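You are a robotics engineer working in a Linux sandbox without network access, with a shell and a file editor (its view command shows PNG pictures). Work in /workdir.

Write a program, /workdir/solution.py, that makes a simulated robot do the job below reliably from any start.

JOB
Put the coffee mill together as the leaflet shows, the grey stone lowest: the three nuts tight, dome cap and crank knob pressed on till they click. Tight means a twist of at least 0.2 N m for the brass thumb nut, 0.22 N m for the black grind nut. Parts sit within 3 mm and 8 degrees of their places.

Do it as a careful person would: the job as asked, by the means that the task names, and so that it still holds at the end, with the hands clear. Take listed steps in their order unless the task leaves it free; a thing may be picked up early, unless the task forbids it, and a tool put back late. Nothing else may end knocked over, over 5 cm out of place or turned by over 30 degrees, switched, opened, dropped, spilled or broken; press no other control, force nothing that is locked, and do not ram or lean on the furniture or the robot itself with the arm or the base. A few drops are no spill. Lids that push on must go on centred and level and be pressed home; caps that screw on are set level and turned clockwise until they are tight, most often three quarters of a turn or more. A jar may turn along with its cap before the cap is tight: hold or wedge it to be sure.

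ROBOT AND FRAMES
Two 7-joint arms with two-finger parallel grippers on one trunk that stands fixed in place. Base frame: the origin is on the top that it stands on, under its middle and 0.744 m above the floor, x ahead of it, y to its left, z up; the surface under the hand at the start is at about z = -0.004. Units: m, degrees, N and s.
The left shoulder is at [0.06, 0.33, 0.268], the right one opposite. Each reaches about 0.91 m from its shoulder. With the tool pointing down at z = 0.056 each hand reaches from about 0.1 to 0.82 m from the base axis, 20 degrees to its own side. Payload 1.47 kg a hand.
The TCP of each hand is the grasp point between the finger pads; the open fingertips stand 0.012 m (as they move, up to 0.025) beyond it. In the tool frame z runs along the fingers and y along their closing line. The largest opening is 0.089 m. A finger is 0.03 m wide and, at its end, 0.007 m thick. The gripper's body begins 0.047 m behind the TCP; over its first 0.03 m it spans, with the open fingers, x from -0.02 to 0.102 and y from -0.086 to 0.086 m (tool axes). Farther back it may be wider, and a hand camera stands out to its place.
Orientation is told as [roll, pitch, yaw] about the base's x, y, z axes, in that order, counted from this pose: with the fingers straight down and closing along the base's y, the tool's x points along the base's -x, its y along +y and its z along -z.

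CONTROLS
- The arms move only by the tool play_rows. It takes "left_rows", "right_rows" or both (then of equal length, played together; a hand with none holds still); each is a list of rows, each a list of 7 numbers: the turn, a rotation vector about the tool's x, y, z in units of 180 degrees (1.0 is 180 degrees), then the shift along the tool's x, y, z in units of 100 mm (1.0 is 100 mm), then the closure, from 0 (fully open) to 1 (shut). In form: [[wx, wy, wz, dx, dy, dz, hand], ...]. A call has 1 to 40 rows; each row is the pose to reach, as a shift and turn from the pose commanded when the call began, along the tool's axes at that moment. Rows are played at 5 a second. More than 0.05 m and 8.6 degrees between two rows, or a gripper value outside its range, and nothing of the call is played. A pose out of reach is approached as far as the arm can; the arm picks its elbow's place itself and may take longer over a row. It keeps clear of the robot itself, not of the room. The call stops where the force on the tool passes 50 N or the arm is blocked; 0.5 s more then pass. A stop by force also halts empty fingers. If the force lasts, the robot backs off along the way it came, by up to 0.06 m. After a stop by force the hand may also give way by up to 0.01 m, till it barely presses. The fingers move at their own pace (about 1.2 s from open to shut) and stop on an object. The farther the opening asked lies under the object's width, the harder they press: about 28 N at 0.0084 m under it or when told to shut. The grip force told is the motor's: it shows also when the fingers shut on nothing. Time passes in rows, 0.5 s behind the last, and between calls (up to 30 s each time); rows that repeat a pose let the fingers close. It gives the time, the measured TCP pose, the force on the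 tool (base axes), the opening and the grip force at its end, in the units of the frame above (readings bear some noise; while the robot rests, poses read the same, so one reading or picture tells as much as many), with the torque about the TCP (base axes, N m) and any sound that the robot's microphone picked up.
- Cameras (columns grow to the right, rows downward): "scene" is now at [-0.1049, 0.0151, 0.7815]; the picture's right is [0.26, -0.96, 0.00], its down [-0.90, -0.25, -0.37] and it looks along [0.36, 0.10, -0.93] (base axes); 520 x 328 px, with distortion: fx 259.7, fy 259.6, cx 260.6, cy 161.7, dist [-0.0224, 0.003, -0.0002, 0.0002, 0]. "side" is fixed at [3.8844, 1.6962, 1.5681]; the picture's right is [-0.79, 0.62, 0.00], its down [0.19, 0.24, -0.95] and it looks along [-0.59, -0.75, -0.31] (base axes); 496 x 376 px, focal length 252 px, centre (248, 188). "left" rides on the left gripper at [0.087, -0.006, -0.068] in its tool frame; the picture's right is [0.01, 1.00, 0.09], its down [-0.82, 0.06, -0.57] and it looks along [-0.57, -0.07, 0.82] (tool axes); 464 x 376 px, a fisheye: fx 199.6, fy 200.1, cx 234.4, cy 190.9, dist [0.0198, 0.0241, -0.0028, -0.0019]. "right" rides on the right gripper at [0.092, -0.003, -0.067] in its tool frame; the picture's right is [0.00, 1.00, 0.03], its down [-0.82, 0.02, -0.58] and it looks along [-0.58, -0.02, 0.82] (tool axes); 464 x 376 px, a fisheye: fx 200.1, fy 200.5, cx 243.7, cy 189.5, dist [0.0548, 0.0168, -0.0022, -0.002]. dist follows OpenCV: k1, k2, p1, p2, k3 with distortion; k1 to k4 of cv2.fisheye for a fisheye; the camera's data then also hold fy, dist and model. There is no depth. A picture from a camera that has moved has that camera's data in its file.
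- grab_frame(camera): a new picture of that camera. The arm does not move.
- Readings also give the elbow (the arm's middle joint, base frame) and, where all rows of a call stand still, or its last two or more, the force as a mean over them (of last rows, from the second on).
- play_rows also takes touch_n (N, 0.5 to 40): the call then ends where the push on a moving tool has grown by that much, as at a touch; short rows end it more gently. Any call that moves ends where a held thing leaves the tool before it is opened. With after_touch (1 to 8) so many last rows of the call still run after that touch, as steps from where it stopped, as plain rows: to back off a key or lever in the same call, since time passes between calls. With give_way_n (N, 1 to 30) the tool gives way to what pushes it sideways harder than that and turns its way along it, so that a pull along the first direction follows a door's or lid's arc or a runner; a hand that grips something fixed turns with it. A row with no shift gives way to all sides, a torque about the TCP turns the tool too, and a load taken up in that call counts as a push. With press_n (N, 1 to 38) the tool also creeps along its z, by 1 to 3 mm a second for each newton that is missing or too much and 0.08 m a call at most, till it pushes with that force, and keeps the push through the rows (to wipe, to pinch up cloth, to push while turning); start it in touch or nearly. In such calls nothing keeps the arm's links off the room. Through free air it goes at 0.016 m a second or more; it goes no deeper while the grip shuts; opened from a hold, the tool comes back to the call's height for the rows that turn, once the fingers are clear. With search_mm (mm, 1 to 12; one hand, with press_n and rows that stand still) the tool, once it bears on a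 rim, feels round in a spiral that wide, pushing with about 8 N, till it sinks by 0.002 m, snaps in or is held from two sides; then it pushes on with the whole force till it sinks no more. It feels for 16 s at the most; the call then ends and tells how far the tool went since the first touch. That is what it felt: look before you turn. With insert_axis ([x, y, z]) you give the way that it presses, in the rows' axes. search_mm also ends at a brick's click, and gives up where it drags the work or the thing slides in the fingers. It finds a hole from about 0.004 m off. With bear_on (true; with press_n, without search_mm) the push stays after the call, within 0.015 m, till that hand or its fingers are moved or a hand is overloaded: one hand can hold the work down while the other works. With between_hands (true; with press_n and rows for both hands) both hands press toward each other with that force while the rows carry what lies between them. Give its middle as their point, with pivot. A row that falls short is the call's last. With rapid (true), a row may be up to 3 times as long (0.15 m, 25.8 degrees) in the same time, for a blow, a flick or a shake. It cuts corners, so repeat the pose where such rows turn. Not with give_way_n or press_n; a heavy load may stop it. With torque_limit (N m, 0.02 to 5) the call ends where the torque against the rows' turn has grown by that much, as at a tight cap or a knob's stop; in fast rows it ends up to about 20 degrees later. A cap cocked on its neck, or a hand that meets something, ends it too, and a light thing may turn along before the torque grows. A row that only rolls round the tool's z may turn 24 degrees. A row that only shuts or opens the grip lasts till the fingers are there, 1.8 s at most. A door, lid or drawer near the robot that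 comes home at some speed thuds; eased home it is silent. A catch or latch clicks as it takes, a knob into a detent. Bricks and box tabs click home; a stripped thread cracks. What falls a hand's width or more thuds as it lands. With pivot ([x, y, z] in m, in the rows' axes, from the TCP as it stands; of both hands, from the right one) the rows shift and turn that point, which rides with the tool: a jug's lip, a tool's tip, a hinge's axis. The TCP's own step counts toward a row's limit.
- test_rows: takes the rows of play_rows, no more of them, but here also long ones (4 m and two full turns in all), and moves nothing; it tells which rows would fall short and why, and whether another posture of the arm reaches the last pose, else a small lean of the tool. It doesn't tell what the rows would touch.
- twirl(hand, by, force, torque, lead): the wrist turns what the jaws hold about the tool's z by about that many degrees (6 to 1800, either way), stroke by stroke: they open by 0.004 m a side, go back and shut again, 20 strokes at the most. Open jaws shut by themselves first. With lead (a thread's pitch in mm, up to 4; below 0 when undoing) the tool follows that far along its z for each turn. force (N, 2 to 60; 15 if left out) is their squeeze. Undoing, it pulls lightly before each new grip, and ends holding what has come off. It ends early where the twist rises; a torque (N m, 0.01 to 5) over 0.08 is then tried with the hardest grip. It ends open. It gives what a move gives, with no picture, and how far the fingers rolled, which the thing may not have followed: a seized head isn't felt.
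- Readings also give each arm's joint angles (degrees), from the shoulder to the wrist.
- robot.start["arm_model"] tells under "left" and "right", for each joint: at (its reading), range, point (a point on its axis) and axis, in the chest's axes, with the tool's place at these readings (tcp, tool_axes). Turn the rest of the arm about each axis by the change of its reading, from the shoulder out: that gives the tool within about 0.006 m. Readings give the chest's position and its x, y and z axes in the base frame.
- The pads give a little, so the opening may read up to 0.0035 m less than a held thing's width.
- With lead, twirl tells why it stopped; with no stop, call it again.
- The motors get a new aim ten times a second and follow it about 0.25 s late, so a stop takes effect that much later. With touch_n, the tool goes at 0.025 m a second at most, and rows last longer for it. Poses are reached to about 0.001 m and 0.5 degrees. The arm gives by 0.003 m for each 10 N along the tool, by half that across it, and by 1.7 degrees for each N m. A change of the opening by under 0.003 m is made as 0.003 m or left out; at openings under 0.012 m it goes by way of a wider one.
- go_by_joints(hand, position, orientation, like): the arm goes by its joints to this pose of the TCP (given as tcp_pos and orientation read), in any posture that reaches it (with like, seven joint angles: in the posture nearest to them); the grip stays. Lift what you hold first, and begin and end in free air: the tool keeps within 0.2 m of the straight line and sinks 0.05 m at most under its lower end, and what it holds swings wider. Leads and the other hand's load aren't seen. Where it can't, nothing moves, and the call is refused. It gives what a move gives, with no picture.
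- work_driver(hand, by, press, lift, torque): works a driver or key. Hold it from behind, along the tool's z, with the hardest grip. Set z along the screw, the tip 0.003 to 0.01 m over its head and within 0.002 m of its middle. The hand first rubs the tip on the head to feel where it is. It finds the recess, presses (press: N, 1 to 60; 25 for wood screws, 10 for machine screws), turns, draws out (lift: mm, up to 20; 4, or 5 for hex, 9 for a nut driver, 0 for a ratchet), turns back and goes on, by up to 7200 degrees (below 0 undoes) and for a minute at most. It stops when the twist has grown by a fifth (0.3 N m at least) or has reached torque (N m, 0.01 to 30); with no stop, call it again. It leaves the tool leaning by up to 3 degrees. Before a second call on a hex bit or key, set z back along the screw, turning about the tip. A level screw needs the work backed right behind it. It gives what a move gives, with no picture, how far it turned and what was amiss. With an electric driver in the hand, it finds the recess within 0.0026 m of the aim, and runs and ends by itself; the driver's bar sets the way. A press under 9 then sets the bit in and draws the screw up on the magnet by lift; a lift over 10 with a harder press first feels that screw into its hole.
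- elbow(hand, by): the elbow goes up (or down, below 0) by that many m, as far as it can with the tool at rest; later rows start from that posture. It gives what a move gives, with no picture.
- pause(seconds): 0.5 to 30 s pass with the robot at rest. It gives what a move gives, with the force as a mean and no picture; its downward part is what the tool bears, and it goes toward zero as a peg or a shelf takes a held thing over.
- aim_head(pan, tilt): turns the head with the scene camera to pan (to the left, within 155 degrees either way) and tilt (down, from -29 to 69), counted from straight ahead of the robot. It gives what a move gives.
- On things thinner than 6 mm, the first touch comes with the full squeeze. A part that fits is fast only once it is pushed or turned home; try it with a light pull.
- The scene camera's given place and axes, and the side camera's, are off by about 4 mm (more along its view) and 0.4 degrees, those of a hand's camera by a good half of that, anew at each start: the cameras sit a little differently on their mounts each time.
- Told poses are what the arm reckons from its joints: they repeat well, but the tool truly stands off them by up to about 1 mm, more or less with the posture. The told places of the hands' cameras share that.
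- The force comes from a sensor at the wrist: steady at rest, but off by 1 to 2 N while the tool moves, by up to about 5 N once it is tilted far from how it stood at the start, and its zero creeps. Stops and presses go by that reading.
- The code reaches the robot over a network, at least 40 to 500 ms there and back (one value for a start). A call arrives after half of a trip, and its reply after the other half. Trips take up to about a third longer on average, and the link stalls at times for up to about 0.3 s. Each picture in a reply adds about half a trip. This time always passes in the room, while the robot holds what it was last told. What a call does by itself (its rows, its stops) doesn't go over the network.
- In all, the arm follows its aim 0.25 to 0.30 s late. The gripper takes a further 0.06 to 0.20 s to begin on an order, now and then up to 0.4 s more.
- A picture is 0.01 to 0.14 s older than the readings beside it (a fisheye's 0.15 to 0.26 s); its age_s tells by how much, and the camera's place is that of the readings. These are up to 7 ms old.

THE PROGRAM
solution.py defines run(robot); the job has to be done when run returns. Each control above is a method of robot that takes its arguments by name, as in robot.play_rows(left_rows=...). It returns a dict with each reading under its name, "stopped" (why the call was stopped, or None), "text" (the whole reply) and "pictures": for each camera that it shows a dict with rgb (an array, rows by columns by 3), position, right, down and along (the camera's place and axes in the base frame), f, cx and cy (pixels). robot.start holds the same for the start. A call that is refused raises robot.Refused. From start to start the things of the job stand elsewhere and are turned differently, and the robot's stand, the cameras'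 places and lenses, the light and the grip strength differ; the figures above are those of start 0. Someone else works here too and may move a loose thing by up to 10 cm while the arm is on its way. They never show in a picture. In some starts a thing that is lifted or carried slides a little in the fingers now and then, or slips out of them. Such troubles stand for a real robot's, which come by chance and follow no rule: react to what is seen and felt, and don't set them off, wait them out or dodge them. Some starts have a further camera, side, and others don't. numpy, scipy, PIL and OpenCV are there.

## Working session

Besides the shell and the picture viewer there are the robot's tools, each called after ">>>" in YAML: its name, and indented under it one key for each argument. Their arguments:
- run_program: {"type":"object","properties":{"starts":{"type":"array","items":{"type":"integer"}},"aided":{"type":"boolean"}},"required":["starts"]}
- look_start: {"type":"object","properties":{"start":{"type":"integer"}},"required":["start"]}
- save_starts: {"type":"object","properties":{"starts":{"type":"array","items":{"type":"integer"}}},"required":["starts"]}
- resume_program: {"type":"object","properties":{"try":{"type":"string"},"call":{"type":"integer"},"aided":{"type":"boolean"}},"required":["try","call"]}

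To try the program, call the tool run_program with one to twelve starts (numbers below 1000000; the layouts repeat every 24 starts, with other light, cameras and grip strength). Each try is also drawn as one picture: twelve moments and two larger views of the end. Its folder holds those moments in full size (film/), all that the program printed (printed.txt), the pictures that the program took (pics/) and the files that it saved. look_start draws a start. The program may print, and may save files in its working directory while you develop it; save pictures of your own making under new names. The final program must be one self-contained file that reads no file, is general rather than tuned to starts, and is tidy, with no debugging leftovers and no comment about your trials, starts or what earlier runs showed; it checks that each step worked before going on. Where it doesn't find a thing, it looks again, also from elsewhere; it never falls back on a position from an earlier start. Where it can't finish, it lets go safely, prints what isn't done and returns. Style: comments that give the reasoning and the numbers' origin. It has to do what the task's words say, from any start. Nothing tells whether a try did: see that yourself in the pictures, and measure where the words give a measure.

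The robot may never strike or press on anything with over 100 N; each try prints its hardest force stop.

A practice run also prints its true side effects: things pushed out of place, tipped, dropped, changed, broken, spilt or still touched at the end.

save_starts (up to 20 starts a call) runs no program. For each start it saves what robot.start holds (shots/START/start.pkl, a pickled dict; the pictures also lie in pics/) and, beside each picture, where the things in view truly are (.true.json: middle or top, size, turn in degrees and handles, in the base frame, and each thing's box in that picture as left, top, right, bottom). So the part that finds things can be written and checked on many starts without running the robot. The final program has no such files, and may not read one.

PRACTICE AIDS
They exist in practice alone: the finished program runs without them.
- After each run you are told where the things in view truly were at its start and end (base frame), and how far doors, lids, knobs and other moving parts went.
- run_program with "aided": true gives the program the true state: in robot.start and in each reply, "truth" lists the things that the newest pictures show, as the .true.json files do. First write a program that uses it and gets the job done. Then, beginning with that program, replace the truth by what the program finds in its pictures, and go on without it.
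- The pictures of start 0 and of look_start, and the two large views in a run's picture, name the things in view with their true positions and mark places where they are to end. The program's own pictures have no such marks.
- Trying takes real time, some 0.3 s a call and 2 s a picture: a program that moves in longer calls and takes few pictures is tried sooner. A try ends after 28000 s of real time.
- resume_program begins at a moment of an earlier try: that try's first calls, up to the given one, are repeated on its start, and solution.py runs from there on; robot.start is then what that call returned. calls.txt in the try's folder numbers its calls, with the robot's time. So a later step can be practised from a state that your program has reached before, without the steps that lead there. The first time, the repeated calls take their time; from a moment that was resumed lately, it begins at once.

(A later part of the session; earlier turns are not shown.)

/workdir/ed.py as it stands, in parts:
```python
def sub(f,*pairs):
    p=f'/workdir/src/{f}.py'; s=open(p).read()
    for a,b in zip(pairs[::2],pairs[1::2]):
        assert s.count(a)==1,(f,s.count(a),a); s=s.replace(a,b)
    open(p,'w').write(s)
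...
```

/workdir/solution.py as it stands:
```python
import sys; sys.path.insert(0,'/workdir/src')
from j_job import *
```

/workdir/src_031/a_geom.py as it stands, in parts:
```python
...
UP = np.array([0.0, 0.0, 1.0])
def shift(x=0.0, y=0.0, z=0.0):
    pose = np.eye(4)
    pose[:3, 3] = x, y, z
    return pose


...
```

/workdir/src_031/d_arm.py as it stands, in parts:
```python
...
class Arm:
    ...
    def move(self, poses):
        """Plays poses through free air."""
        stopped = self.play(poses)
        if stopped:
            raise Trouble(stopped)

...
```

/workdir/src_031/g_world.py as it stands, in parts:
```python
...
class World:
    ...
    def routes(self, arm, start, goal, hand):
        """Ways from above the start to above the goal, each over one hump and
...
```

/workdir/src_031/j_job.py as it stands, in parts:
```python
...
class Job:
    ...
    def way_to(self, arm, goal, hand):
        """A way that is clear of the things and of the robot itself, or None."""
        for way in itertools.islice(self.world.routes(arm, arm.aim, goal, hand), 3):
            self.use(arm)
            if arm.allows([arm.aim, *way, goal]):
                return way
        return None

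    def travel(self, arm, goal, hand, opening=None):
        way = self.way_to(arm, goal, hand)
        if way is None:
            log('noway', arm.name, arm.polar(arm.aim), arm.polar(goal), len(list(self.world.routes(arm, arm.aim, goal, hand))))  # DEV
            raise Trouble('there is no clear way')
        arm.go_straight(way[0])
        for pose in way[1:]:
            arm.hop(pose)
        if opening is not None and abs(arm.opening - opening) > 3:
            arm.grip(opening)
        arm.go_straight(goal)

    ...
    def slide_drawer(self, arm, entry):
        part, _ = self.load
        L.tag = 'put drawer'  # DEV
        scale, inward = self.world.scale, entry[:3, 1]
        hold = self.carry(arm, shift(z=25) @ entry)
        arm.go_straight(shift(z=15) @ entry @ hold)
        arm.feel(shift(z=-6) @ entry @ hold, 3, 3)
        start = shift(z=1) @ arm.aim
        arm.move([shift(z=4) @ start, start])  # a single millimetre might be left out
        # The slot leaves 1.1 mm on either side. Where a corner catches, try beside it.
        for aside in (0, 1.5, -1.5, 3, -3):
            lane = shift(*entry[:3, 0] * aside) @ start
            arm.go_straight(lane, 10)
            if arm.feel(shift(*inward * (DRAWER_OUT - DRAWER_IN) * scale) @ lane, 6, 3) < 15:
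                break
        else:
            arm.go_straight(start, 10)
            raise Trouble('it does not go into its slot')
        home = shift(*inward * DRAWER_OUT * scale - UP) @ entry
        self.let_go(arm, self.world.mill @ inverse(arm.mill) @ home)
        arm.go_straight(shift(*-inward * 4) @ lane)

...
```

```bash
cd /workdir && cat src/h_find.py; cat rs.sh hl.sh lg.sh ed.py; ls runs | tail -12; df -h /workdir | tail -1
```

```text
from g_world import *  # DEV

# ----------------------------------------------------------------------------
# Finding the parts
# ----------------------------------------------------------------------------

# A part scores 0.35 to 0.85 where it lies; other things seldom come to 0.3.
WEAK_MATCH, PLAIN_MATCH = 0.22, 0.55


def colour_support(views, shape, pose, offsets, blockers):
    """The share of the shape's surface that has its colour, with the pose moved by each of the offsets."""
    total, count = 0.0, 1.0
    for view in views:
        index = shape.skin_seen(apply(inverse(pose), view.camera[:3, 3]))
        points = apply(pose, shape.skin[index])
        pixels = view.pixels(points)
        # Steel mirrors the light above; its flanks show whatever is around.
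        free = view.free(pixels) & ((shape.material[index] != 'steel') | (shape.skin_normal[index] @ pose[2, :3] > 0.9))
        for other, where in blockers:
            free &= ~other.hides(apply(inverse(where), points), apply(inverse(where), view.camera[:3, 3]))
        for material in set(shape.material) - {None}:
            chosen = pixels[free & (shape.material[index] == material)]
            total = total + view.likeness(chosen + view.slides(pose[:3, 3], offsets), material).sum(-1)
            count += len(chosen)
    # From close by, steel may mirror the hand instead of the light; then its edges alone have to do.
    close = norm(views[-1].camera[:3, 3] - pose[:3, 3]) < 330
    return np.maximum(total / count, 0.37 * (close and 'steel' in shape.material))


def match(*sight, offsets=np.zeros(3), blockers=()):
    """How well pictures show a shape at a pose, by its edges and its colour."""
    return np.maximum(outline_support(*sight, offsets, blockers), 0) * colour_support(*sight, offsets, blockers)


def refine(views, kind, pose, spread=3.0, blockers=()):
    """Fits a lying part's place and turn to the edges in the pictures."""
    def posed(q):
        return shift(*pose[:2, 3] + q[:2]) @ turn(z=q[2]) @ shift(*-pose[:2, 3]) @ pose

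    def sights(q):
        return [(view, kind.shape, inverse(view.camera) @ posed(q),
                 [(other, inverse(view.camera) @ where) for other, where in blockers]) for view in views]

    turns = kind.period or 5 < lean_of(pose) < 175
    return posed(fit(sights, (spread, spread, 3 * spread if turns else 0.001), (3, 2, 1.5, 1.5)))


def knob_outward(views, shape, pose):
    """Only the brass knob tells the drawer's ends apart. Where the knob would be hidden, nothing speaks against it."""
    def evidence(pose):
        total = 0.0
        for view in views:
            index = shape.skin_seen(apply(inverse(pose), view.camera[:3, 3]))
            pixels = view.pixels(apply(pose, shape.skin[index[shape.material[index] == 'brass']]))
            total += (view.likeness(pixels, 'brass') - 0.5 * view.likeness(pixels, 'table') - 0.1) @ view.free(pixels)
        return total

    return max(pose, pose @ turn(z=180), key=evidence)


def locate(views, world, kind, spot, rest, close=False):
    """The part's best (match, pose) close to a spot, lying at the given rest."""
    views = nearest_views([view for view in views if world.shows(view, spot[None] + UP * 8)[0]], spot, 3)
    if not views:
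        return 0.0, None
    step = np.clip(norm(views[0].camera[:3, 3] - spot) / 140, 1.5, 3)  # 1.5 pixels
    radius = norm(apply(kind.resting(rest), kind.shape.points)[:, :2]).max()
    line = np.arange(-1, 1.01, step / max(12, radius / 3)) * max(12, radius / 3)
    offsets = np.stack(np.meshgrid(line, line, 0.0), axis=-1).reshape(-1, 3)
    # A part can overhang the edge of what it lies on, but not reach into something beside it.
    heights = world.support(spot + offsets)
    fits = world.support(spot + offsets + ring(0.4 * kind.width, 0)[::4, None]).max(0) == heights
    offsets, heights = (offsets[fits], heights[fits]) if fits.any() else (offsets, heights)
    blockers = [(shape, pose) for shape, pose in world.fixtures()[:1] if norm(pose[:2, 3] - spot[:2]) < 200]
    yaw_step = np.clip(np.degrees(2.5 * step / radius), 6, 15)
    tries = []
    for height, yaw in itertools.product(np.unique(heights), np.arange(0, kind.period_at(rest) or 1, yaw_step)):
        pose, level = shift(*spot[:2], height) @ turn(z=yaw) @ kind.resting(rest), offsets[heights == height]
        scores = match(views, kind.shape, pose, offsets=level, blockers=blockers)
        tries.append((scores.max(), shift(*level[scores.argmax()]) @ pose))
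    poses = [refine(views, kind, pose, blockers=blockers) for _, pose in sorted(tries, key=first_item)[-3:]]
    if kind.name == 'drawer':
        poses = [knob_outward(views, kind.shape, pose) for pose in poses]
    score, pose = max(((match(views, kind.shape, pose, blockers=blockers), pose) for pose in poses), key=first_item)
    if close:  # the arm's postures disagree by a millimetre or two, which shows from there
        score = np.mean([match([view], kind.shape, refine([view], kind, pose, 1.5, blockers), blockers=blockers)
                         for view in views])
    return score * (1.0 if rest == kind.rests[0] else 0.65 if rest == 180 else 0.8), pose


def hold_seen(view, kind, hold):
    """The tool's pose in a held part's frame as the picture shows it. The fingers fix the part
    along their closing line; it can only slide along their faces and swing about that line."""
    held = inverse(hold)
    pinch = shift(z=fingertip(kind.span(hold)) - 5)

    def posed(q):
        return shift(q[0], 0, q[1]) @ pinch @ turn(y=q[2]) @ inverse(pinch) @ held @ turn(z=q[3])

    def odds(q):  # a part rather slides down than aside
        return 1 - norm(view.tool[:2, ::2] @ q[:2]) / 80 - abs(q[2]) / 120

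    def score(q):
        return outline_support([view], kind.shape, view.tool @ posed(q)) * odds(q)

    def fitted(guess, spread):
        return guess + fit(lambda q: [(view, kind.shape, inverse(view.arm.mount) @ posed(guess + q), ())], spread)

    # Only a big part shows its tilt and turn well enough to improve on how it lay.
    steady = np.zeros(4)
    if np.ptp(kind.shape.points, axis=0).max() > 42:
        steady = fitted(steady, (0.3, 0.3, 1.5, 1.5 if kind.period else 0.001))
    nudges = np.stack(np.meshgrid([-1, 0, 1], 0.0, [-1, 0, 1]), axis=-1).reshape(-1, 3)
    tries = []
    for guess in itertools.product(range(-6, 7, 3), range(-3, 13, 3), range(-20, 21, 4), [0]):
        scores = outline_support([view], kind.shape, view.tool @ posed(guess), nudges @ view.tool[:3, :3].T)
        guess += np.r_[nudges[scores.argmax(), ::2], 0, 0]
        tries.append((scores.max() * odds(guess), guess))
    slid = max((fitted(guess, (0.5, 0.5, 2, 2 if kind.period else 0.001))
                for _, guess in sorted(tries, key=first_item)[-4:]), key=score)
    log('inhand', kind.name, round(score(np.zeros(4)), 2), steady, round(score(steady), 2), slid, round(score(slid), 2))  # DEV
    return inverse(posed(slid if score(slid) > score(steady) + 0.1 else steady))


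def likely_spots(views, world, kind, rest, points, vacant, shown):
    """Spots where the part's colour fills its width, the likeliest first. In turn those are
    taken where that colour ends at its rim, and those that differ from what is round them."""
    skin = apply(kind.resting(rest), kind.shape.skin[kind.shape.skin_seen(kind.resting(rest)[2, :3] * 1e4)])
    tops = points[world.table] + UP * np.median(skin[:, 2])
    likeness, colour = np.zeros(vacant.shape), np.zeros(points.shape)
    colour[world.table] = mosaic(views, tops, None, shown).T * [1, 1, 0.5]
    for tint in ('brass', 'lit brass') if kind.shape.material[0] == 'brass' else kind.shape.material[:1]:
        likeness[world.table] += mosaic(views, tops, tint, shown)
    spun = np.vstack([apply(turn(z=yaw), skin[norm(skin[:, :2]) < 0.55 * kind.width]) for yaw in range(0, 360, 10)])
    core = np.histogram2d(*spun[:, :2].T, bins=(np.arange(-14, 16) - 0.5) * COARSE)[0] / len(spun)

    middle, reach = cv2.filter2D(colour, -1, core), 0.55 * kind.width / COARSE + 2.5
    contrast = np.sort([norm(middle - np.roll(colour, (reach * heading(angle)[:2]).round().astype(int), (0, 1)))
                        for angle in range(0, 360, 20)], axis=0)[:4].mean(0)
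    blobs = cv2.filter2D(likeness, -1, core) * contrast / (contrast + 0.3)

    for height in np.unique(points[vacant, 2]):  # it has to stand out from what it lies on
        level = points[..., 2] == height
        likeness[level] -= np.median(likeness[level & vacant]) * (np.count_nonzero(level) > 200)
    rim = (ndimage.binary_dilation(core, disc(3)) & ~ndimage.binary_dilation(core, disc(2))).astype(np.uint8)
    # The rim's brightest point counts too, so that lines such as the table's edge drop out.
    patches = (cv2.filter2D(likeness, -1, core - 0.3 * rim / rim.sum())
               - 0.5 * cv2.dilate(cv2.filter2D(likeness, -1, core), rim))

    for heat in itertools.cycle((patches, blobs)):
        spot = points[np.unravel_index((heat * vacant).argmax(), heat.shape)]
        vacant = vacant & (norm(points[..., :2] - spot[:2]) > max(20, kind.width * 0.6))
        yield spot


def search(views, world, kind, near=None, wrong=()):
    """The part's best (match, pose) where no other part is known to be; near: (point, radius)."""
    points = grid()
    points[..., 2] = world.support(points)
    vacant = world.table & (world.fixed[cells(world.fixed, points)] < points[..., 2] + 8)
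    taken = np.full(vacant.shape, world.NOTHING)
    for part in [*world.loose, *wrong]:
        if part.pose is not None:
            draw(taken, part.kind.shape.corners, part.pose)
    vacant &= cv2.dilate(taken, disc(1)) == world.NOTHING
    if near is not None:
        vacant &= norm(points[..., :2] - near[0][:2]) < near[1]
    shown = [world.shows(view, points[world.table] + UP * 8) for view in views]
    best = 0.0, None
    L.results = []  # DEV
    for rest in kind.rests:
        spots = likely_spots(views, world, kind, rest, points, vacant, shown)
        for count, spot in zip(range(16 if rest == kind.rests[0] else 5), spots):
            if best[0] > PLAIN_MATCH - 0.02 * count:  # the less likely the spots, the sooner content
                break
            score, pose = locate(views, world, kind, spot, rest)
            L.results.append((score, pose))  # DEV
            if score > best[0] and vacant[cells(vacant, Part(kind, pose).middle)]:
                best = score, pose
    return best
#!/bin/bash
# summary of a run: troubles, refused tests, twists, end
for d in runs/$1_start*; do s=${d##*start}; echo "== $s $(grep STATE $d/log.txt | tail -1 | cut -d' ' -f3-) tests $(grep -c '^   test' $d/log.txt) searches $(grep -c search_mm $d/log.txt) plans $(grep -c ^PLAN $d/log.txt)"
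./hl.sh $1 $s 500 | grep '^TROUBLE\|^END\|^crank\|REFUSED' | sed -e "s/; the commanded pose.*//" -e 's/TROUBLE /T /' -e 's/^\(crank crank [-0-9.]*\).*/\1/' | uniq -c | sed 's/^ *1 //;s/^ *//' ; done
#!/bin/bash
# high-level log: hl.sh RUN START [width]
grep -v '^   #' runs/$1_start$2/log.txt | sed -e 's/  */ /g' -e 's/\[ /[/g' -e 's/ \]/]/g' -e 's/\([0-9]\.[0-9][0-9]\)[0-9]\+/\1/g' | cut -c1-${3:-200}
#!/bin/bash
# lg.sh RUN START FROM TO [width]: calls FROM..TO
awk -v a=$3 -v b=$4 '/^   #/{n=substr($1,2)+0} n>=a&&n<=b' runs/$1_start$2/log.txt | sed -e 's/ j\[[^]]*\]//' -e "s/{'\(l\|r\)[a-z]*_rows': /{\1/" -e 's/  */ /g' -e 's/: the force on the tool changed by as much.*got//' -e 's/ r[0-9]* play_rows//' -e 's/\[ /[/g' -e 's/ \]/]/g' -e "s/ r[0-9]* go_by_joints {[^}]*}/ GBJ/" -e "s/'//g" -e 's/; the commanded pose is now the measured one//' -e 's/ (\(left\|right\) hand)//'| cut -c1-${5:-230}
def sub(f,*pairs):
    p=f'/workdir/src/{f}.py'; s=open(p).read()
    for a,b in zip(pairs[::2],pairs[1::2]):
        assert s.count(a)==1,(f,s.count(a),a); s=s.replace(a,b)
    open(p,'w').write(s)
def cut(f,a,b,new):
    p=f'/workdir/src/{f}.py'; s=open(p).read(); i=s.index(a); j=s.index(b,i) if b else len(s)
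    open(p,'w').write(s[:i]+new+s[j:])
029_start126
029_start129
029_start130
030_start121
031_start144
031_start145
031_start146
031_start149
031_start150
031_start153
031_start154
031_start155
/dev/vda        252G  4.8G   77G   6% /
```

```bash
cd /workdir && python - <<'E'
from ed import *
sub('j_job',
"""        way = self.way_to(arm, goal, hand)
        if way is None:
""","""        # The robot tests rows, in which the elbow drifts; by the joints it may get through all the same.
        way = self.way_to(arm, goal, hand) or next(self.world.routes(arm, arm.aim, goal, hand), None)
        if way is None:
""",
"""        start = shift(z=1) @ arm.aim
        arm.move([shift(z=4) @ start, start])  # a single millimetre might be left out
        # The slot leaves 1.1 mm on either side. Where a corner catches, try beside it.
        for aside in (0, 1.5, -1.5, 3, -3):
            lane = shift(*entry[:3, 0] * aside) @ start
""","""        start = shift(z=1.8) @ arm.aim
        arm.move([shift(z=4) @ start, start])  # so short a move alone might be left out
        # The slot leaves 1.1 mm on either side and 3.8 mm above. Where an edge catches, try beside it.
        for aside, higher in ((0, 0), (1.5, 0), (-1.5, 0), (0, 1.2), (0, -1.2), (3, 0), (-3, 0)):
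            lane = shift(*entry[:3, 0] * aside + UP * higher) @ start
""")
E
cat > build.py <<'E'
import glob,re,sys
text='\n\n'.join(''.join(l for l in open(f) if '# DEV' not in l).strip('\n')+'\n' for f in sorted(glob.glob('/workdir/src/[a-j]_*.py')))
open(sys.argv[1] if len(sys.argv)>1 else '/workdir/solution.py','w').write(text)
print(len(text.split('\n')),'lines; longest',max(map(len,text.split('\n'))))
E
cat > devsol.sh <<'E'
#!/bin/bash
printf "import sys; sys.path.insert(0,'/workdir/src')\nfrom j_job import *\n" > /workdir/solution.py
E
chmod +x devsol.sh; python build.py /tmp/built.py && python -m pyflakes /tmp/built.py 2>&1 | head; python -c "
import ast,builtins,sys
sys.path.insert(0,'/tmp'); import built
t=ast.parse(open('/tmp/built.py').read())
names={n.id for n in ast.walk(t) if isinstance(n,ast.Name) and isinstance(n.ctx,ast.Load)}
st={n.id for n in ast.walk(t) if isinstance(n,ast.Name) and isinstance(n.ctx,ast.Store)}|{a.arg for a in ast.walk(t) if isinstance(a,ast.arg)}|{f.name for f in ast.walk(t) if isinstance(f,(ast.FunctionDef,ast.ClassDef,ast.ExceptHandler))}
print('undefined',[n for n in names if n not in st and not hasattr(built,n) and not hasattr(builtins,n)])
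"; head -30 src/a_geom.py
```

```text
2094 lines; longest 123
python3.13: No module named pyflakes
undefined []
import copy
import itertools
from contextlib import suppress
from dataclasses import dataclass, replace
from functools import cached_property, lru_cache

import cv2
import numpy as np
from scipy import ndimage
from scipy.spatial import ConvexHull, KDTree
from scipy.spatial.transform import Rotation

# ----------------------------------------------------------------------------
# Poses: 4 x 4 matrices. Lengths are mm and angles degrees throughout; only the
# class Arm and the class View convert from and to the robot's metres.
# ----------------------------------------------------------------------------

UP = np.array([0.0, 0.0, 1.0])


def shift(x=0.0, y=0.0, z=0.0):
    pose = np.eye(4)
    pose[:3, 3] = x, y, z
    return pose


def turn(x=0.0, y=0.0, z=0.0):
    """The turn by a rotation vector."""
    pose = np.eye(4)
    pose[:3, :3] = cv2.Rodrigues(np.radians([float(x), float(y), float(z)]))[0]
```

>>> run_program:
  starts: [147,148,151,152,156,158,159,160]
  aided: true

```text
start 147: the program ran to its end; ended at 1085 s after 794 calls; force stops 0; side effects: none; picture: runs/032_start147/film.png
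truly, at the start (base frame, m): grounds drawer middle [0.358, -0.273, 0.017], turned -125.0 degrees; grey bed stone middle [0.487, 0.474, 0.008], turned 38.0 degrees; white runner stone middle [0.421, 0.379, 0.008], turned 179.0 degrees; square drive sleeve middle [0.182, 0.075, 0.048], turned -68.0 degrees; stone casing middle [0.34, 0.507, 0.018], turned -92.0 degrees; copper hopper middle [0.591, 0.407, 0.018], turned -110.0 degrees; feed worm middle [0.392, 0.281, 0.024], turned -131.0 degrees; mill crank middle [0.238, 0.313, 0.011], turned 34.0 degrees; thrust washer middle [0.188, 0.015, 0.018], turned -82.0 degrees; red spacer middle [0.459, 0.018, 0.006], turned -161.0 degrees; brass thumb nut middle [0.517, -0.054, 0.007], turned 123.0 degrees; brass thumb nut middle [0.137, -0.217, 0.007], turned -122.0 degrees; black grind nut middle [0.383, -0.034, 0.006], turned -19.0 degrees; dome cap middle [0.48, -0.148, 0.008], turned 2.0 degrees; crank knob middle [0.567, 0.234, 0.013], turned -96.0 degrees; parts board middle [0.202, -0.035, 0.013], turned -80.0 degrees
truly, at the end (base frame, m): grounds drawer middle [0.355, 0.159, 0.025], turned -96.0 degrees; white runner stone middle [0.377, 0.155, 0.086], turned -1.0 degrees; square drive sleeve middle [0.378, 0.156, 0.117], turned 179.0 degrees; stone casing middle [0.378, 0.155, 0.08], turned -92.0 degrees; copper hopper middle [0.378, 0.156, 0.117], turned -96.0 degrees; feed worm middle [0.378, 0.156, 0.119], turned 89.0 degrees; mill crank middle [0.238, 0.313, 0.011], turned 34.0 degrees; thrust washer middle [0.188, 0.015, 0.018], turned -82.0 degrees; red spacer middle [0.459, 0.018, 0.006], turned -161.0 degrees; brass thumb nut middle [0.37, 0.087, 0.109], turned 37.0 degrees; brass thumb nut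 middle [0.385, 0.225, 0.109], turned 57.0 degrees; black grind nut middle [0.383, -0.034, 0.006], turned -19.0 degrees; crank knob middle [0.567, 0.234, 0.013], turned -96.0 degrees
Stopped at the crank: it found no way there; nothing moved. Not done: crank, washer, spacer, grind nut, cap, knob.

start 148: the program ran to its end; ended at 1171 s after 938 calls; force stops 0; side effects: none; picture: runs/032_start148/film.png
truly, at the start (base frame, m): grounds drawer middle [0.246, 0.598, 0.008], turned 5.0 degrees; grey bed stone middle [0.392, 0.398, 0.0], turned -60.0 degrees; white runner stone middle [0.528, 0.359, 0.0], turned -157.0 degrees; square drive sleeve middle [0.277, 0.021, 0.038], turned 64.0 degrees; stone casing middle [0.13, 0.128, 0.01], turned 12.0 degrees; copper hopper middle [0.424, 0.546, 0.01], turned 49.0 degrees; feed worm middle [0.235, 0.358, 0.016], turned -148.0 degrees; mill crank middle [0.17, 0.248, 0.002], turned -173.0 degrees; thrust washer middle [0.283, -0.017, 0.009], turned 98.0 degrees; red spacer middle [0.407, -0.082, -0.002], turned 64.0 degrees; brass thumb nut middle [0.391, 0.041, -0.001], turned -97.0 degrees; brass thumb nut middle [0.226, 0.124, 0.003], turned 85.0 degrees; black grind nut middle [0.091, 0.028, -0.002], turned -35.0 degrees; dome cap middle [0.215, 0.072, 0.0], turned -14.0 degrees; crank knob middle [0.458, 0.137, 0.005], turned -99.0 degrees; parts board middle [0.291, -0.065, 0.005], turned -84.0 degrees
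truly, at the end (base frame, m): grounds drawer middle [0.33, 0.2, 0.016], turned -94.0 degrees; white runner stone middle [0.351, 0.198, 0.075], turned 91.0 degrees; square drive sleeve middle [0.351, 0.198, 0.106], turned -179.0 degrees; stone casing middle [0.352, 0.198, 0.069], turned 12.0 degrees; copper hopper middle [0.352, 0.199, 0.105], turned 85.0 degrees; feed worm middle [0.235, 0.358, 0.016], turned -148.0 degrees; mill crank middle [0.146, -0.149, 0.002], turned -30.0 degrees; thrust washer middle [0.283, -0.017, 0.009], turned 98.0 degrees; red spacer middle [0.407, -0.082, -0.002], turned 64.0 degrees; brass thumb nut middle [0.346, 0.131, 0.097], turned 151.0 degrees; brass thumb nut middle [0.357, 0.265, 0.097], turned 10.0 degrees; black grind nut middle [0.091, 0.028, -0.002], turned -35.0 degrees; dome cap middle [0.215, 0.072, 0.0], turned -14.0 degrees; crank knob middle [0.458, 0.137, 0.005], turned -99.0 degrees
Stopped at the worm: it found no way there; nothing moved. Not done: worm, crank, washer, spacer, grind nut, cap, knob.

start 151: the program ran to its end; ended at 1456 s after 1039 calls; force stops 0; side effects: none; picture: runs/032_start151/film.png
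truly, at the start (base frame, m): grounds drawer middle [0.422, 0.173, 0.006], turned -100.0 degrees; grey bed stone middle [0.369, 0.4, -0.002], turned -157.0 degrees; white runner stone middle [0.174, 0.628, -0.002], turned -10.0 degrees; square drive sleeve middle [0.169, -0.021, 0.034], turned 140.0 degrees; stone casing middle [0.08, 0.443, 0.008], turned -40.0 degrees; copper hopper middle [0.401, 0.521, 0.008], turned 173.0 degrees; feed worm middle [0.146, 0.544, 0.013], turned 129.0 degrees; mill crank middle [0.493, -0.174, 0.001], turned 9.0 degrees; thrust washer middle [0.166, -0.08, 0.007], turned -111.0 degrees; red spacer middle [0.141, 0.111, -0.003], turned 172.0 degrees; brass thumb nut middle [0.097, 0.107, -0.002], turned 119.0 degrees; brass thumb nut middle [0.132, 0.055, -0.002], turned 98.0 degrees; black grind nut middle [0.296, -0.014, -0.003], turned 67.0 degrees; dome cap middle [0.374, 0.093, -0.002], turned 100.0 degrees; crank knob middle [0.286, -0.166, 0.003], turned -111.0 degrees; leaflet middle [0.592, 0.087, 0.124], turned -90.0 degrees
truly, at the end (base frame, m): grounds drawer middle [0.245, 0.15, 0.014], turned -94.0 degrees; grey bed stone middle [0.265, 0.148, 0.054], turned -5.0 degrees; white runner stone middle [0.328, 0.523, 0.001], turned -58.0 degrees; square drive sleeve middle [0.265, 0.148, 0.098], turned -180.0 degrees; stone casing middle [0.08, 0.443, 0.008], turned -40.0 degrees; copper hopper middle [0.402, 0.526, 0.008], turned 167.0 degrees; feed worm middle [0.146, 0.544, 0.013], turned 129.0 degrees; mill crank middle [0.493, -0.174, 0.001], turned 9.0 degrees; thrust washer middle [0.166, -0.08, 0.007], turned -111.0 degrees; brass thumb nut middle [0.379, -0.089, -0.002], turned -39.0 degrees; brass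 thumb nut middle [0.132, 0.055, -0.002], turned 98.0 degrees; black grind nut middle [0.296, -0.014, -0.003], turned 67.0 degrees; dome cap middle [0.374, 0.093, -0.002], turned 100.0 degrees; crank knob middle [0.286, -0.166, 0.003], turned -111.0 degrees
Stopped at the white stone: it was not found. Not done: white stone, casing, hopper, thumb nut, thumb nut, worm, crank, washer, spacer, grind nut, cap, knob.

start 152: the program ran to its end; ended at 1341 s after 879 calls; force stops 0; side effects: none; picture: runs/032_start152/film.png
truly, at the start (base frame, m): grounds drawer middle [0.304, -0.179, 0.011], turned -142.0 degrees; grey bed stone middle [0.175, -0.21, 0.002], turned 42.0 degrees; white runner stone middle [0.079, -0.236, 0.002], turned -150.0 degrees; square drive sleeve middle [0.551, -0.061, 0.043], turned 44.0 degrees; stone casing middle [0.115, 0.027, 0.013], turned -84.0 degrees; copper hopper middle [0.192, 0.169, 0.013], turned 59.0 degrees; feed worm middle [0.201, 0.006, 0.019], turned 14.0 degrees; mill crank middle [0.625, 0.077, 0.005], turned -12.0 degrees; thrust washer middle [0.615, -0.075, 0.012], turned -19.0 degrees; red spacer middle [0.569, 0.008, 0.0], turned 6.0 degrees; brass thumb nut middle [0.519, -0.014, 0.002], turned 122.0 degrees; brass thumb nut middle [0.628, 0.188, 0.002], turned 168.0 degrees; black grind nut middle [0.42, 0.176, 0.001], turned -174.0 degrees; dome cap middle [0.585, 0.14, 0.002], turned 45.0 degrees; crank knob middle [0.873, -0.011, 0.007], turned 15.0 degrees; leaflet middle [0.466, 0.322, 0.127], turned 3.0 degrees
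truly, at the end (base frame, m): grounds drawer middle [0.42, -0.17, 0.023], turned 136.0 degrees; grey bed stone middle [0.175, -0.21, 0.002], turned 42.0 degrees; white runner stone middle [0.079, -0.236, 0.002], turned -150.0 degrees; square drive sleeve middle [0.551, -0.061, 0.043], turned 44.0 degrees; stone casing middle [0.115, 0.027, 0.013], turned -84.0 degrees; copper hopper middle [0.192, 0.169, 0.013], turned 59.0 degrees; feed worm middle [0.201, 0.006, 0.019], turned 14.0 degrees; mill crank middle [0.625, 0.077, 0.005], turned -12.0 degrees; red spacer middle [0.569, 0.008, 0.0], turned 6.0 degrees; brass thumb nut middle [0.628, 0.188, 0.002], turned 168.0 degrees; black grind nut middle [0.42, 0.176, 0.001], turned -174.0 degrees; dome cap middle [0.585, 0.14, 0.002], turned 45.0 degrees; crank knob middle [0.873, -0.011, 0.007], turned 15.0 degrees
Stopped at the drawer: it was not found. Not done: drawer, grey stone, sleeve, white stone, casing, hopper, thumb nut, thumb nut, worm, crank, washer, spacer, grind nut, cap, knob.

start 156: the program ran to its end; ended at 1503 s after 1013 calls; force stops 0; side effects: none; picture: runs/032_start156/film.png
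truly, at the start (base frame, m): grounds drawer middle [0.3, 0.321, 0.017], turned 120.0 degrees; grey bed stone middle [0.529, 0.088, 0.008], turned 61.0 degrees; white runner stone middle [0.266, -0.123, 0.008], turned -2.0 degrees; square drive sleeve middle [0.265, 0.058, 0.049], turned -11.0 degrees; stone casing middle [0.431, 0.38, 0.018], turned 76.0 degrees; copper hopper middle [0.698, 0.236, 0.018], turned 164.0 degrees; feed worm middle [0.644, 0.338, 0.025], turned -25.0 degrees; mill crank middle [0.755, 0.471, 0.01], turned 84.0 degrees; thrust washer middle [0.233, 0.008, 0.018], turned 73.0 degrees; red spacer middle [0.185, -0.19, 0.006], turned 101.0 degrees; brass thumb nut middle [0.227, -0.167, 0.007], turned 85.0 degrees; brass thumb nut middle [0.16, -0.01, 0.016], turned -38.0 degrees; black grind nut middle [0.441, 0.485, 0.006], turned -130.0 degrees; dome cap middle [0.443, 0.063, 0.008], turned -106.0 degrees; crank knob middle [0.155, 0.136, 0.013], turned 109.0 degrees; leaflet middle [0.595, -0.097, 0.124], turned -146.0 degrees
truly, at the end (base frame, m): grounds drawer middle [0.38, 0.177, 0.025], turned -136.0 degrees; grey bed stone middle [0.396, 0.16, 0.071], turned 44.0 degrees; white runner stone middle [0.396, 0.16, 0.088], turned 137.0 degrees; stone casing middle [0.396, 0.161, 0.082], turned 105.0 degrees; copper hopper middle [0.396, 0.16, 0.12], turned 44.0 degrees; feed worm middle [0.396, 0.16, 0.122], turned -47.0 degrees; mill crank middle [0.378, 0.144, 0.159], turned -139.0 degrees; thrust washer middle [0.396, 0.16, 0.164], turned 65.0 degrees; red spacer middle [0.396, 0.159, 0.172], turned 26.0 degrees; brass thumb nut middle [0.448, 0.21, 0.112], turned 179.0 degrees; brass thumb nut middle [0.344, 0.11,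 0.112], turned -73.0 degrees; black grind nut middle [0.396, 0.16, 0.185], turned -100.0 degrees; dome cap middle [0.396, 0.16, 0.202], turned -77.0 degrees; crank knob middle [0.336, 0.108, 0.173], turned 105.0 degrees

start 158: the program ran to its end; ended at 492 s after 321 calls; force stops 0; side effects: none; picture: runs/032_start158/film.png
truly, at the start (base frame, m): grounds drawer middle [0.378, -0.009, 0.016], turned 10.0 degrees; grey bed stone middle [0.273, 0.419, 0.006], turned -116.0 degrees; white runner stone middle [0.18, 0.515, 0.006], turned 131.0 degrees; square drive sleeve middle [0.278, 0.081, 0.048], turned 99.0 degrees; stone casing middle [0.437, 0.313, 0.017], turned -123.0 degrees; copper hopper middle [0.539, 0.577, 0.017], turned -177.0 degrees; feed worm middle [0.473, 0.208, 0.024], turned -161.0 degrees; mill crank middle [0.468, 0.451, 0.009], turned 48.0 degrees; thrust washer middle [0.251, 0.012, 0.017], turned 86.0 degrees; red spacer middle [0.325, -0.23, 0.004], turned -53.0 degrees; brass thumb nut middle [0.122, 0.119, 0.006], turned -43.0 degrees; brass thumb nut middle [0.362, 0.126, 0.014], turned -56.0 degrees; black grind nut middle [0.267, -0.246, 0.005], turned 65.0 degrees; dome cap middle [0.488, 0.097, 0.006], turned -162.0 degrees; crank knob middle [0.444, -0.059, 0.012], turned -15.0 degrees; coffee pot middle [0.618, -0.248, 0.093], turned -59.0 degrees
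truly, at the end (base frame, m): grounds drawer middle [0.27, 0.241, 0.024], turned -95.0 degrees; grey bed stone middle [0.273, 0.419, 0.006], turned -116.0 degrees; white runner stone middle [0.18, 0.515, 0.006], turned 131.0 degrees; square drive sleeve middle [0.278, 0.081, 0.048], turned 99.0 degrees; stone casing middle [0.437, 0.313, 0.017], turned -123.0 degrees; copper hopper middle [0.539, 0.577, 0.017], turned -177.0 degrees; feed worm middle [0.473, 0.208, 0.024], turned -161.0 degrees; mill crank middle [0.468, 0.451, 0.009], turned 48.0 degrees; thrust washer middle [0.251, 0.012, 0.017], turned 86.0 degrees; red spacer middle [0.325, -0.23, 0.004], turned -53.0 degrees; brass thumb nut middle [0.122, 0.119, 0.006], turned -43.0 degrees; brass thumb nut middle [0.362, 0.126, 0.014], turned -56.0 degrees; black grind nut middle [0.267, -0.246, 0.005], turned 65.0 degrees; dome cap middle [0.488, 0.097, 0.006], turned -162.0 degrees; parts board middle [0.244, -0.039, 0.012], turned -97.0 degrees
Stopped at the drawer: no hand can push it shut. Not done: drawer, grey stone, sleeve, white stone, casing, hopper, thumb nut, thumb nut, worm, crank, washer, spacer, grind nut, cap, knob.

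start 159: the program ran to its end; ended at 1827 s after 1322 calls; force stops 0; side effects: none; picture: runs/032_start159/film.png
truly, at the start (base frame, m): grounds drawer middle [0.421, 0.006, 0.012], turned -45.0 degrees; grey bed stone middle [0.454, 0.21, 0.003], turned 86.0 degrees; white runner stone middle [0.473, 0.294, 0.003], turned -3.0 degrees; square drive sleeve middle [0.292, -0.019, 0.042], turned 69.0 degrees; stone casing middle [0.125, 0.221, 0.013], turned 147.0 degrees; copper hopper middle [0.509, 0.489, 0.013], turned -171.0 degrees; feed worm middle [0.276, 0.568, 0.019], turned 89.0 degrees; mill crank middle [0.196, 0.358, 0.006], turned -132.0 degrees; thrust washer middle [0.293, -0.058, 0.013], turned -116.0 degrees; red spacer middle [0.215, -0.301, 0.001], turned -174.0 degrees; brass thumb nut middle [0.479, 0.12, 0.003], turned -4.0 degrees; brass thumb nut middle [0.114, 0.011, 0.003], turned 153.0 degrees; black grind nut middle [0.39, -0.212, 0.002], turned 88.0 degrees; dome cap middle [0.173, 0.026, 0.003], turned 146.0 degrees; crank knob middle [0.343, 0.279, 0.008], turned 57.0 degrees; parts board middle [0.286, -0.11, 0.008], turned -97.0 degrees
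truly, at the end (base frame, m): grounds drawer middle [0.316, 0.151, 0.02], turned -91.0 degrees; stone casing middle [0.337, 0.15, 0.073], turned -63.0 degrees; copper hopper middle [0.339, 0.15, 0.109], turned 89.0 degrees; feed worm middle [0.338, 0.149, 0.111], turned 89.0 degrees; mill crank middle [0.338, 0.126, 0.145], turned -91.0 degrees; brass thumb nut middle [0.339, 0.218, 0.102], turned -87.0 degrees; brass thumb nut middle [0.336, 0.082, 0.102], turned -51.0 degrees; black grind nut middle [0.338, 0.15, 0.17], turned -83.0 degrees; dome cap middle [0.338, 0.15, 0.187], turned 115.0 degrees; crank knob middle [0.338, 0.075, 0.159], turned -92.0 degrees

start 160: the program ran to its end; ended at 1699 s after 1402 calls; force stops 0; side effects: none; picture: runs/032_start160/film.png
truly, at the start (base frame, m): grounds drawer middle [0.45, 0.337, 0.012], turned 19.0 degrees; grey bed stone middle [0.538, 0.593, 0.003], turned -115.0 degrees; white runner stone middle [0.35, -0.106, 0.003], turned -38.0 degrees; square drive sleeve middle [0.21, 0.069, 0.044], turned 161.0 degrees; stone casing middle [0.537, 0.134, 0.014], turned 43.0 degrees; copper hopper middle [0.588, 0.336, 0.014], turned 41.0 degrees; feed worm middle [0.464, 0.003, 0.02], turned -126.0 degrees; mill crank middle [0.426, -0.263, 0.006], turned -131.0 degrees; thrust washer middle [0.18, 0.035, 0.013], turned 24.0 degrees; red spacer middle [0.053, 0.163, 0.001], turned -49.0 degrees; brass thumb nut middle [0.284, 0.145, 0.011], turned -64.0 degrees; brass thumb nut middle [0.166, -0.077, 0.003], turned -32.0 degrees; black grind nut middle [0.591, 0.46, 0.002], turned 1.0 degrees; dome cap middle [0.167, -0.146, 0.003], turned -25.0 degrees; crank knob middle [0.355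, -0.002, 0.008], turned -92.0 degrees
truly, at the end (base frame, m): grounds drawer middle [0.37, 0.172, 0.021], turned -131.0 degrees; square drive sleeve middle [0.387, 0.157, 0.116], turned 56.0 degrees; stone casing middle [0.387, 0.157, 0.077], turned 43.0 degrees; copper hopper middle [0.387, 0.156, 0.115], turned -131.0 degrees; feed worm middle [0.464, 0.003, 0.02], turned -126.0 degrees; mill crank middle [0.426, -0.263, 0.006], turned -131.0 degrees; thrust washer middle [0.18, 0.035, 0.013], turned 24.0 degrees; red spacer middle [0.053, 0.163, 0.001], turned -49.0 degrees; brass thumb nut middle [0.284, 0.145, 0.011], turned -64.0 degrees; brass thumb nut middle [0.434, 0.211, 0.107], turned -85.0 degrees; black grind nut middle [0.591, 0.46, 0.002], turned 1.0 degrees; dome cap middle [0.167, -0.146, 0.003], turned -25.0 degrees; crank knob middle [0.355, -0.002, 0.008], turned -92.0 degrees
Stopped at the thumb nut: it is no longer there. Not done: thumb nut, worm, crank, washer, spacer, grind nut, cap, knob.
```

```bash
cd /workdir; ./rs.sh 032 | grep -v ^END | cut -c1-170
```

```text
== 147 738 mounted 9 t1042.2 r1320 cpu74 tests 17 searches 0 plans 15
6 T pick crank Trouble(Refused('it found no way there; nothing moved'))
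== 148 867 mounted 8 t1127.3 r1535 cpu86 tests 29 searches 2 plans 20
2 T pick thumb nut Moved('it lies otherwise')
6 T pick worm Trouble(Refused('it found no way there; nothing moved'))
== 151 501 mounted 3 t715.5 r954 cpu80 tests 0 searches 1 plans 9
T pick sleeve Trouble('stopped in row 4 (right hand): the held thing left the tool
T pick white stone Moved('it is not between the fingers')
T pick white stone Moved('it is no longer there')
T put white stone Trouble('stopped (left hand): the held thing left the tool
4 T confirm white stone Trouble('it was not found')
== 152 339 mounted 0 t407.9 r658 cpu91 tests 0 searches 0 plans 1
T put drawer Trouble('stopped (right hand): the held thing left the tool
5 T confirm drawer Trouble('it was not found')
== 156 1008 mounted 15 t1494.9 r2132 cpu91 tests 0 searches 6 plans 16
crank crank -3.52
== 158 242 mounted 0 t370.4 r550 cpu61 tests 3 searches 0 plans 2
3 T put drawer Trouble('no hand can push it shut')
== 159 1316 mounted 15 t1819.0 r2415 cpu150 tests 2 searches 9 plans 21
T pick crank Moved('it is no longer there')
crank crank 0.09
T pick knob Moved('it lies otherwise')
== 160 899 mounted 7 t1201.5 r1554 cpu144 tests 18 searches 1 plans 28
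3 T pick thumb nut Moved('it is no longer there')
4 T pick drawer Moved('it lies otherwise')
12 T pick thumb nut Moved('it is no longer there')
```

```bash
cd /workdir && ./hl.sh 032 147 220 | tail -9 | head -5; ./lg.sh 032 147 738 748 200; echo; ./hl.sh 032 148 220 | tail -8 | head -4; ./lg.sh 032 148 867 880 200
```

```text
 test right [76.02 648.87 80.86 138.2 -0.] 13 right hand would fall short: row 12 (row 12: the arm would meet the other arm; short by 0.00 m and 0.0 degrees; no clear posture reaches the last pose from here; it does with
 test right [76.02 648.87 80.86 138.2 -0.] 19 right hand would fall short: row 18 (row 18: the arm would meet the other arm; short by 0.00 m and 0.0 degrees; no clear posture reaches the last pose from here; it does with
TROUBLE pick crank Trouble(Refused('it found no way there; nothing moved'))
PLAN crank right mount 1.2 [76.02 648.87 25.86 138.2 -0.] [56.9 580.38 169.54 31.67 0.]
 test right [76.02 648.87 80.86 138.2 -0.] 6 right hand would fall short: row 5, 6 (row 5: the arm would meet the other arm; short by 0.02 m and 0.0 degrees; no clear posture reaches the last pose from here; it does with
 #738 t1042.2 {l4} p[377.3 156.8 216.4] o[-0.2 -0.1 118.6] w31.7 g0.0 F[0.6 -0.7 1.4] T[0.1 0.07 -0.01] 
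STATE call 738 mounted 9 t1042.2 r1320 cpu74
 #740 t1043.7 {l2} p[376.9 157. 246.1] o[-0.2 -0.1 118.6] w31.7 g0.1 F[0.7 -0.5 1.1] T[0.07 0.1 -0.01] 
 #741 t1045.7 GBJ p[396.5 494.1 245.7] o[0.3 -0.2 -175.6] w31.7 g0.0 F[0.6 -0.8 1.4] T[0.12 0.1 0.] 
 #742 t1048.4 GBJ p[125.7 711.3 339.2] o[-0.1 -0.2 -110.5] w31.7 g0.0 F[0.7 -0.5 1.2] T[0.07 0.09 0.] 
 #743 t1050.3 GBJ p[-222.9 611.7 420.1] o[0. -0.1 -45.] w31.7 g0.1 F[0.7 -0.7 1.4] T[0.09 0.1 0.] 
 test right [76.02 648.87 25.86 138.2 -0.] 25 right hand would fall short: row 23, 24 (row 23: the arm would meet the other arm; short by 0.011 m and 1.0 degrees; another posture of the arm reaches th
PLAN crank right mount 1.3 [76.02 648.87 25.86 138.2 -0.] [56.9 580.38 169.54 31.67 0.]
 test right [76.02 648.87 80.86 138.2 -0.] 24 right hand would fall short: row 22, 23, 24 (row 22: the arm would meet the other arm; short by 0.014 m and 2.0 degrees; another posture of the arm reache

 test right [61.15 602.96 148.33 -76. -0.] 11 right hand would fall short: row 1, 2, 3 (row 1: the arm would meet the other arm; short by 0.04 m and 0.0 degrees; another posture of the arm reaches the last pose)
PLAN worm right mount 1.8 [75.74 709.53 57.21 33.31 -0.] [61.15 602.96 148.33 -76. -0.]
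 test right [75.74 709.53 112.21 33.31 -0.] 6 right hand would fall short: row 2, 3, 4, 5, 6 (row 2: the arm would meet the other arm; short by 0.02 m and 0.0 degrees; no clear posture reaches the last pose from here; it
 test right [75.74 709.53 112.21 33.31 -0.] 13 right hand would fall short: row 11, 12, 13 (row 11: the arm would meet the other arm; short by 0.02 m and 0.0 degrees; no clear posture reaches the last pose from here; it 
 #867 t1127.3 {l4} p[356.3 265.1 172.9] o[0. -0.1 -105.5] w34.6 g0.0 F[0.5 -0.6 -0.2] T[0.11 0.06 0.02] 
STATE call 867 mounted 8 t1127.3 r1535 cpu86
 #869 t1130.5 GBJ p[328.4 531.5 173.1] o[-0.1 -0.2 -85.8] w34.6 g0.0 F[0. -0.4 0.1] T[0.1 -0.01 0.02] 
 #870 t1132.3 GBJ p[86.1 697. 339.3] o[0.3 -0.2 -65.4] w34.6 g0.0 F[0.7 -0.6 -0.5] T[0.11 0.09 0.01] 
 #871 t1134.8 GBJ p[-221.4 613.6 420.4] o[-0.1 0.2 -45.2] w34.6 g0.1 F[0. -0.7 -0.1] T[0.13 -0.02 0.01] 
PLAN worm right mount 2.6 [75.74 709.53 57.21 33.31 -0.] [61.15 602.96 148.33 -76. -0.]
 test right [75.74 709.53 112.21 33.31 -0.] 22 right hand would fall short: row 21, 22 (row 21: the arm would meet the other arm; short by 0.029 m and 0.0 degrees; no clear posture reaches the last po
 test right [75.74 709.53 112.21 33.31 -0.] 21 right hand would fall short: row 20, 21 (row 20: the arm would meet the other arm; short by 0.036 m and 0.0 degrees; no clear posture reaches the last po
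 test right [75.74 709.53 112.21 33.31 -0.] 27 right hand would fall short: row 24, 25, 26, 27 (row 24: the arm would meet the other arm; short by 0.081 m and 0.0 degrees; no clear posture reaches the
 #877 t1137.4 GBJ p[-243.9 -633.5 339.8] o[-0.1 0. 45.1] w34.9 g0.1 F[0.2 0.1 -0.1] T[-0.01 0.02 0.01] 
 #878 t1139.2 GBJ p[119.5 -755.7 339.3] o[0. 0. 106.] w34.9 g0.1 F[0.4 0. -0.4] T[0. 0.03 0.] 
 #879 t1141.9 GBJ p[433.6 -543.8 188.3] o[-0.1 -0.1 167.] w34.9 g0.1 F[0.3 0.1 -0.1] T[-0.02 0.03 0.01] 
 #880 t1143.7 GBJ p[454.8 -162. 187.9] o[-0.1 0.1 -131.8] w34.9 g0.0 F[0.4 0. -0.1] T[0.01 0.06 0.01] 
```

```bash
cd /workdir && ./hl.sh 032 158 200 | sed -n '/^STATE/,$p' | grep -v '^inhand\|^final\|^gripped\|^END'; ./lg.sh 032 158 296 312 150
```

```text
STATE call 242 mounted 0 t370.4 r550 cpu61
 test right [76.94 592.71 41. 97.78 0.] 24 right hand would fall short: row 23, 24 (row 23: the arm would meet the other arm; short by 0.08 m and 0.0 degrees; another posture of the arm reaches the la
PLAN drawer right [198.78 76.48] 3.9 [44.48 447.16 27.64 -124.44 -35.] [45.75 480.36 27.64 -105.75 -35.]
close drawer 0.47 [376. 2. 15.] err[-0.1 0.05 -0.57] yaw 0 lean 0/0
arrived drawer w-0.1 err[-0.55 -0.43 -0.73] yaw -0 lean 0/0 | was err[-0.19 -0.49 -0.4] yaw 0 lean 0/0
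 test right [76.94 592.71 41. 97.78 0.] 18 right hand would fall short: row 17, 18 (row 17: the arm would meet the other arm; short by 0.03 m and 0.0 degrees; another posture of the arm reaches the la
PLAN drawer right mount 0.4 [44.37 477.26 31.4 -104.37 0.] [76.94 592.71 41. 97.78 -0.]
close drawer 0.50 [386. 30. 15.] err[-0.4 -0.19 -0.57] yaw -0 lean 0/0
 test right [76.97 592.71 66.1 97.74 0.] 18 right hand would fall short: row 15, 16, 17, 18 (row 15: the arm would meet the other arm; short by 0.01 m and 11.0 degrees; another posture of the arm reac
arrived drawer w-0.4 err[-0.62 0.06 0.53] yaw -1 lean 0/0 | was err[-0.06 0.05 0.47] yaw -0 lean 0/0
TROUBLE put drawer Trouble('no hand can push it shut')
TROUBLE put drawer Trouble('no hand can push it shut')
TROUBLE put drawer Trouble('no hand can push it shut')
noway right [77.36 592.76 83.6 97.44 -0.5] [-135. 400. 420. 0. -0.] 0
 #296 t445.9 {r1} p[400.7 3.3 76.4] o[-0.1 0.1 119.6] w60.2 g25.5 F[-0.1 0.1 -0.6] T[-0.03 -0.03 0.] 
 #297 t447.2 GBJ p[367.8 -29.2 136.5] o[-0.1 0. 119.6] w60.2 g25.4 F[-0.3 0. -0.5] T[-0.01 -0.06 0.] 
 #298 t452.3 GBJ p[156.9 88.5 136.1] o[0.2 0.1 -5.2] w60.2 g25.7 F[0. 0.2 -0.5] T[-0.02 0.02 0.] 
 #299 t453.8 GBJ p[175.2 167.8 76.9] o[0.1 0. -5.5] w60.2 g25.7 F[0.1 0.6 -0.7] T[-0.08 0.02 -0.01] 
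 #300 t455.2 GBJ p[193.9 247.2 76.4] o[0.1 0.1 -5.4] w60.2 g25.7 F[-0.3 0.2 -0.5] T[-0.04 -0.03 0.] 
 #301 t456.4 {r1} p[193.9 247. 65.7] o[0.1 0.1 -5.5] w60.2 g26.2 F[-0.1 0.4 -0.5] T[-0.06 -0.01 0.] 
 #303 view 55 right put drawer
inhand drawer 0.65 [-0.55 0.21 -0.42 -0.03] 0.62 [-0.95 0.66 -0.86 -0.01] 0.66
arrived drawer w-0.4 err[-0.62 0.06 0.53] yaw -1 lean 0/0 | was err[-0.06 0.05 0.47] yaw -0 lean 0/0
 #304 t459.7 {r1} p[193.1 247.5 56.2] o[-0.1 0.5 -5.5] w60.2 g25.8 F[-0.1 0.1 -0.4] T[-0.02 -0.01 0.] 
 #305 t462.0 {r7, touch_n: 3} p[193.9 247.7 40.7] o[-0.1 0.4 -5.5] w60.2 g25.3 F[-0.1 0.5 -0.7] T[-0.09 -0.06 -0.02] stopped in row 7
 #306 t463.4 {r2} p[193.4 247.7 42.6] o[-0.1 0.5 -5.5] w60.2 g24.6 F[-0.1 0.4 -0.6] T[-0.06 -0.02 0.] 
 #307 t465.7 {r20, touch_n: 6} p[204.5 246.9 42.7] o[-0.1 0.5 -5.4] w60.2 g25.5 F[-1.1 0.9 -0.5] T[-0.1 -0.07 0.02] stopped in row 7
 #308 t467.0 {r2} p[192.9 246.1 42.1] o[-0.1 0.5 -5.4] w60.2 g25.6 F[0. 0.3 -0.6] T[-0.04 0. -0.01] 
 #309 t469.3 {r20, touch_n: 6} p[204.2 245.2 42.7] o[-0.1 0.5 -5.4] w60.2 g25.0 F[-0.9 0.1 -0.2] T[-0.01 -0.03 0.02] stopped in row 7
 #310 t470.6 {r2} p[193. 248.6 42.1] o[-0.1 0.5 -5.4] w60.2 g24.9 F[0.3 0.4 -0.3] T[-0.04 0.06 0.] 
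 #311 t473.0 {r20, touch_n: 6} p[204.6 247.4 42.] o[-0.1 0.6 -5.] w60.2 g25.6 F[-0.8 0.6 -0.6] T[-0.04 -0.02 0.03] stopped in row 7
 #312 t474.3 {r2} p[193.1 247.5 42.6] o[-0.1 0.6 -5.1] w60.2 g25.3 F[-0.3 0.3 -0.4] T[-0.04 -0.05 0.] 
```

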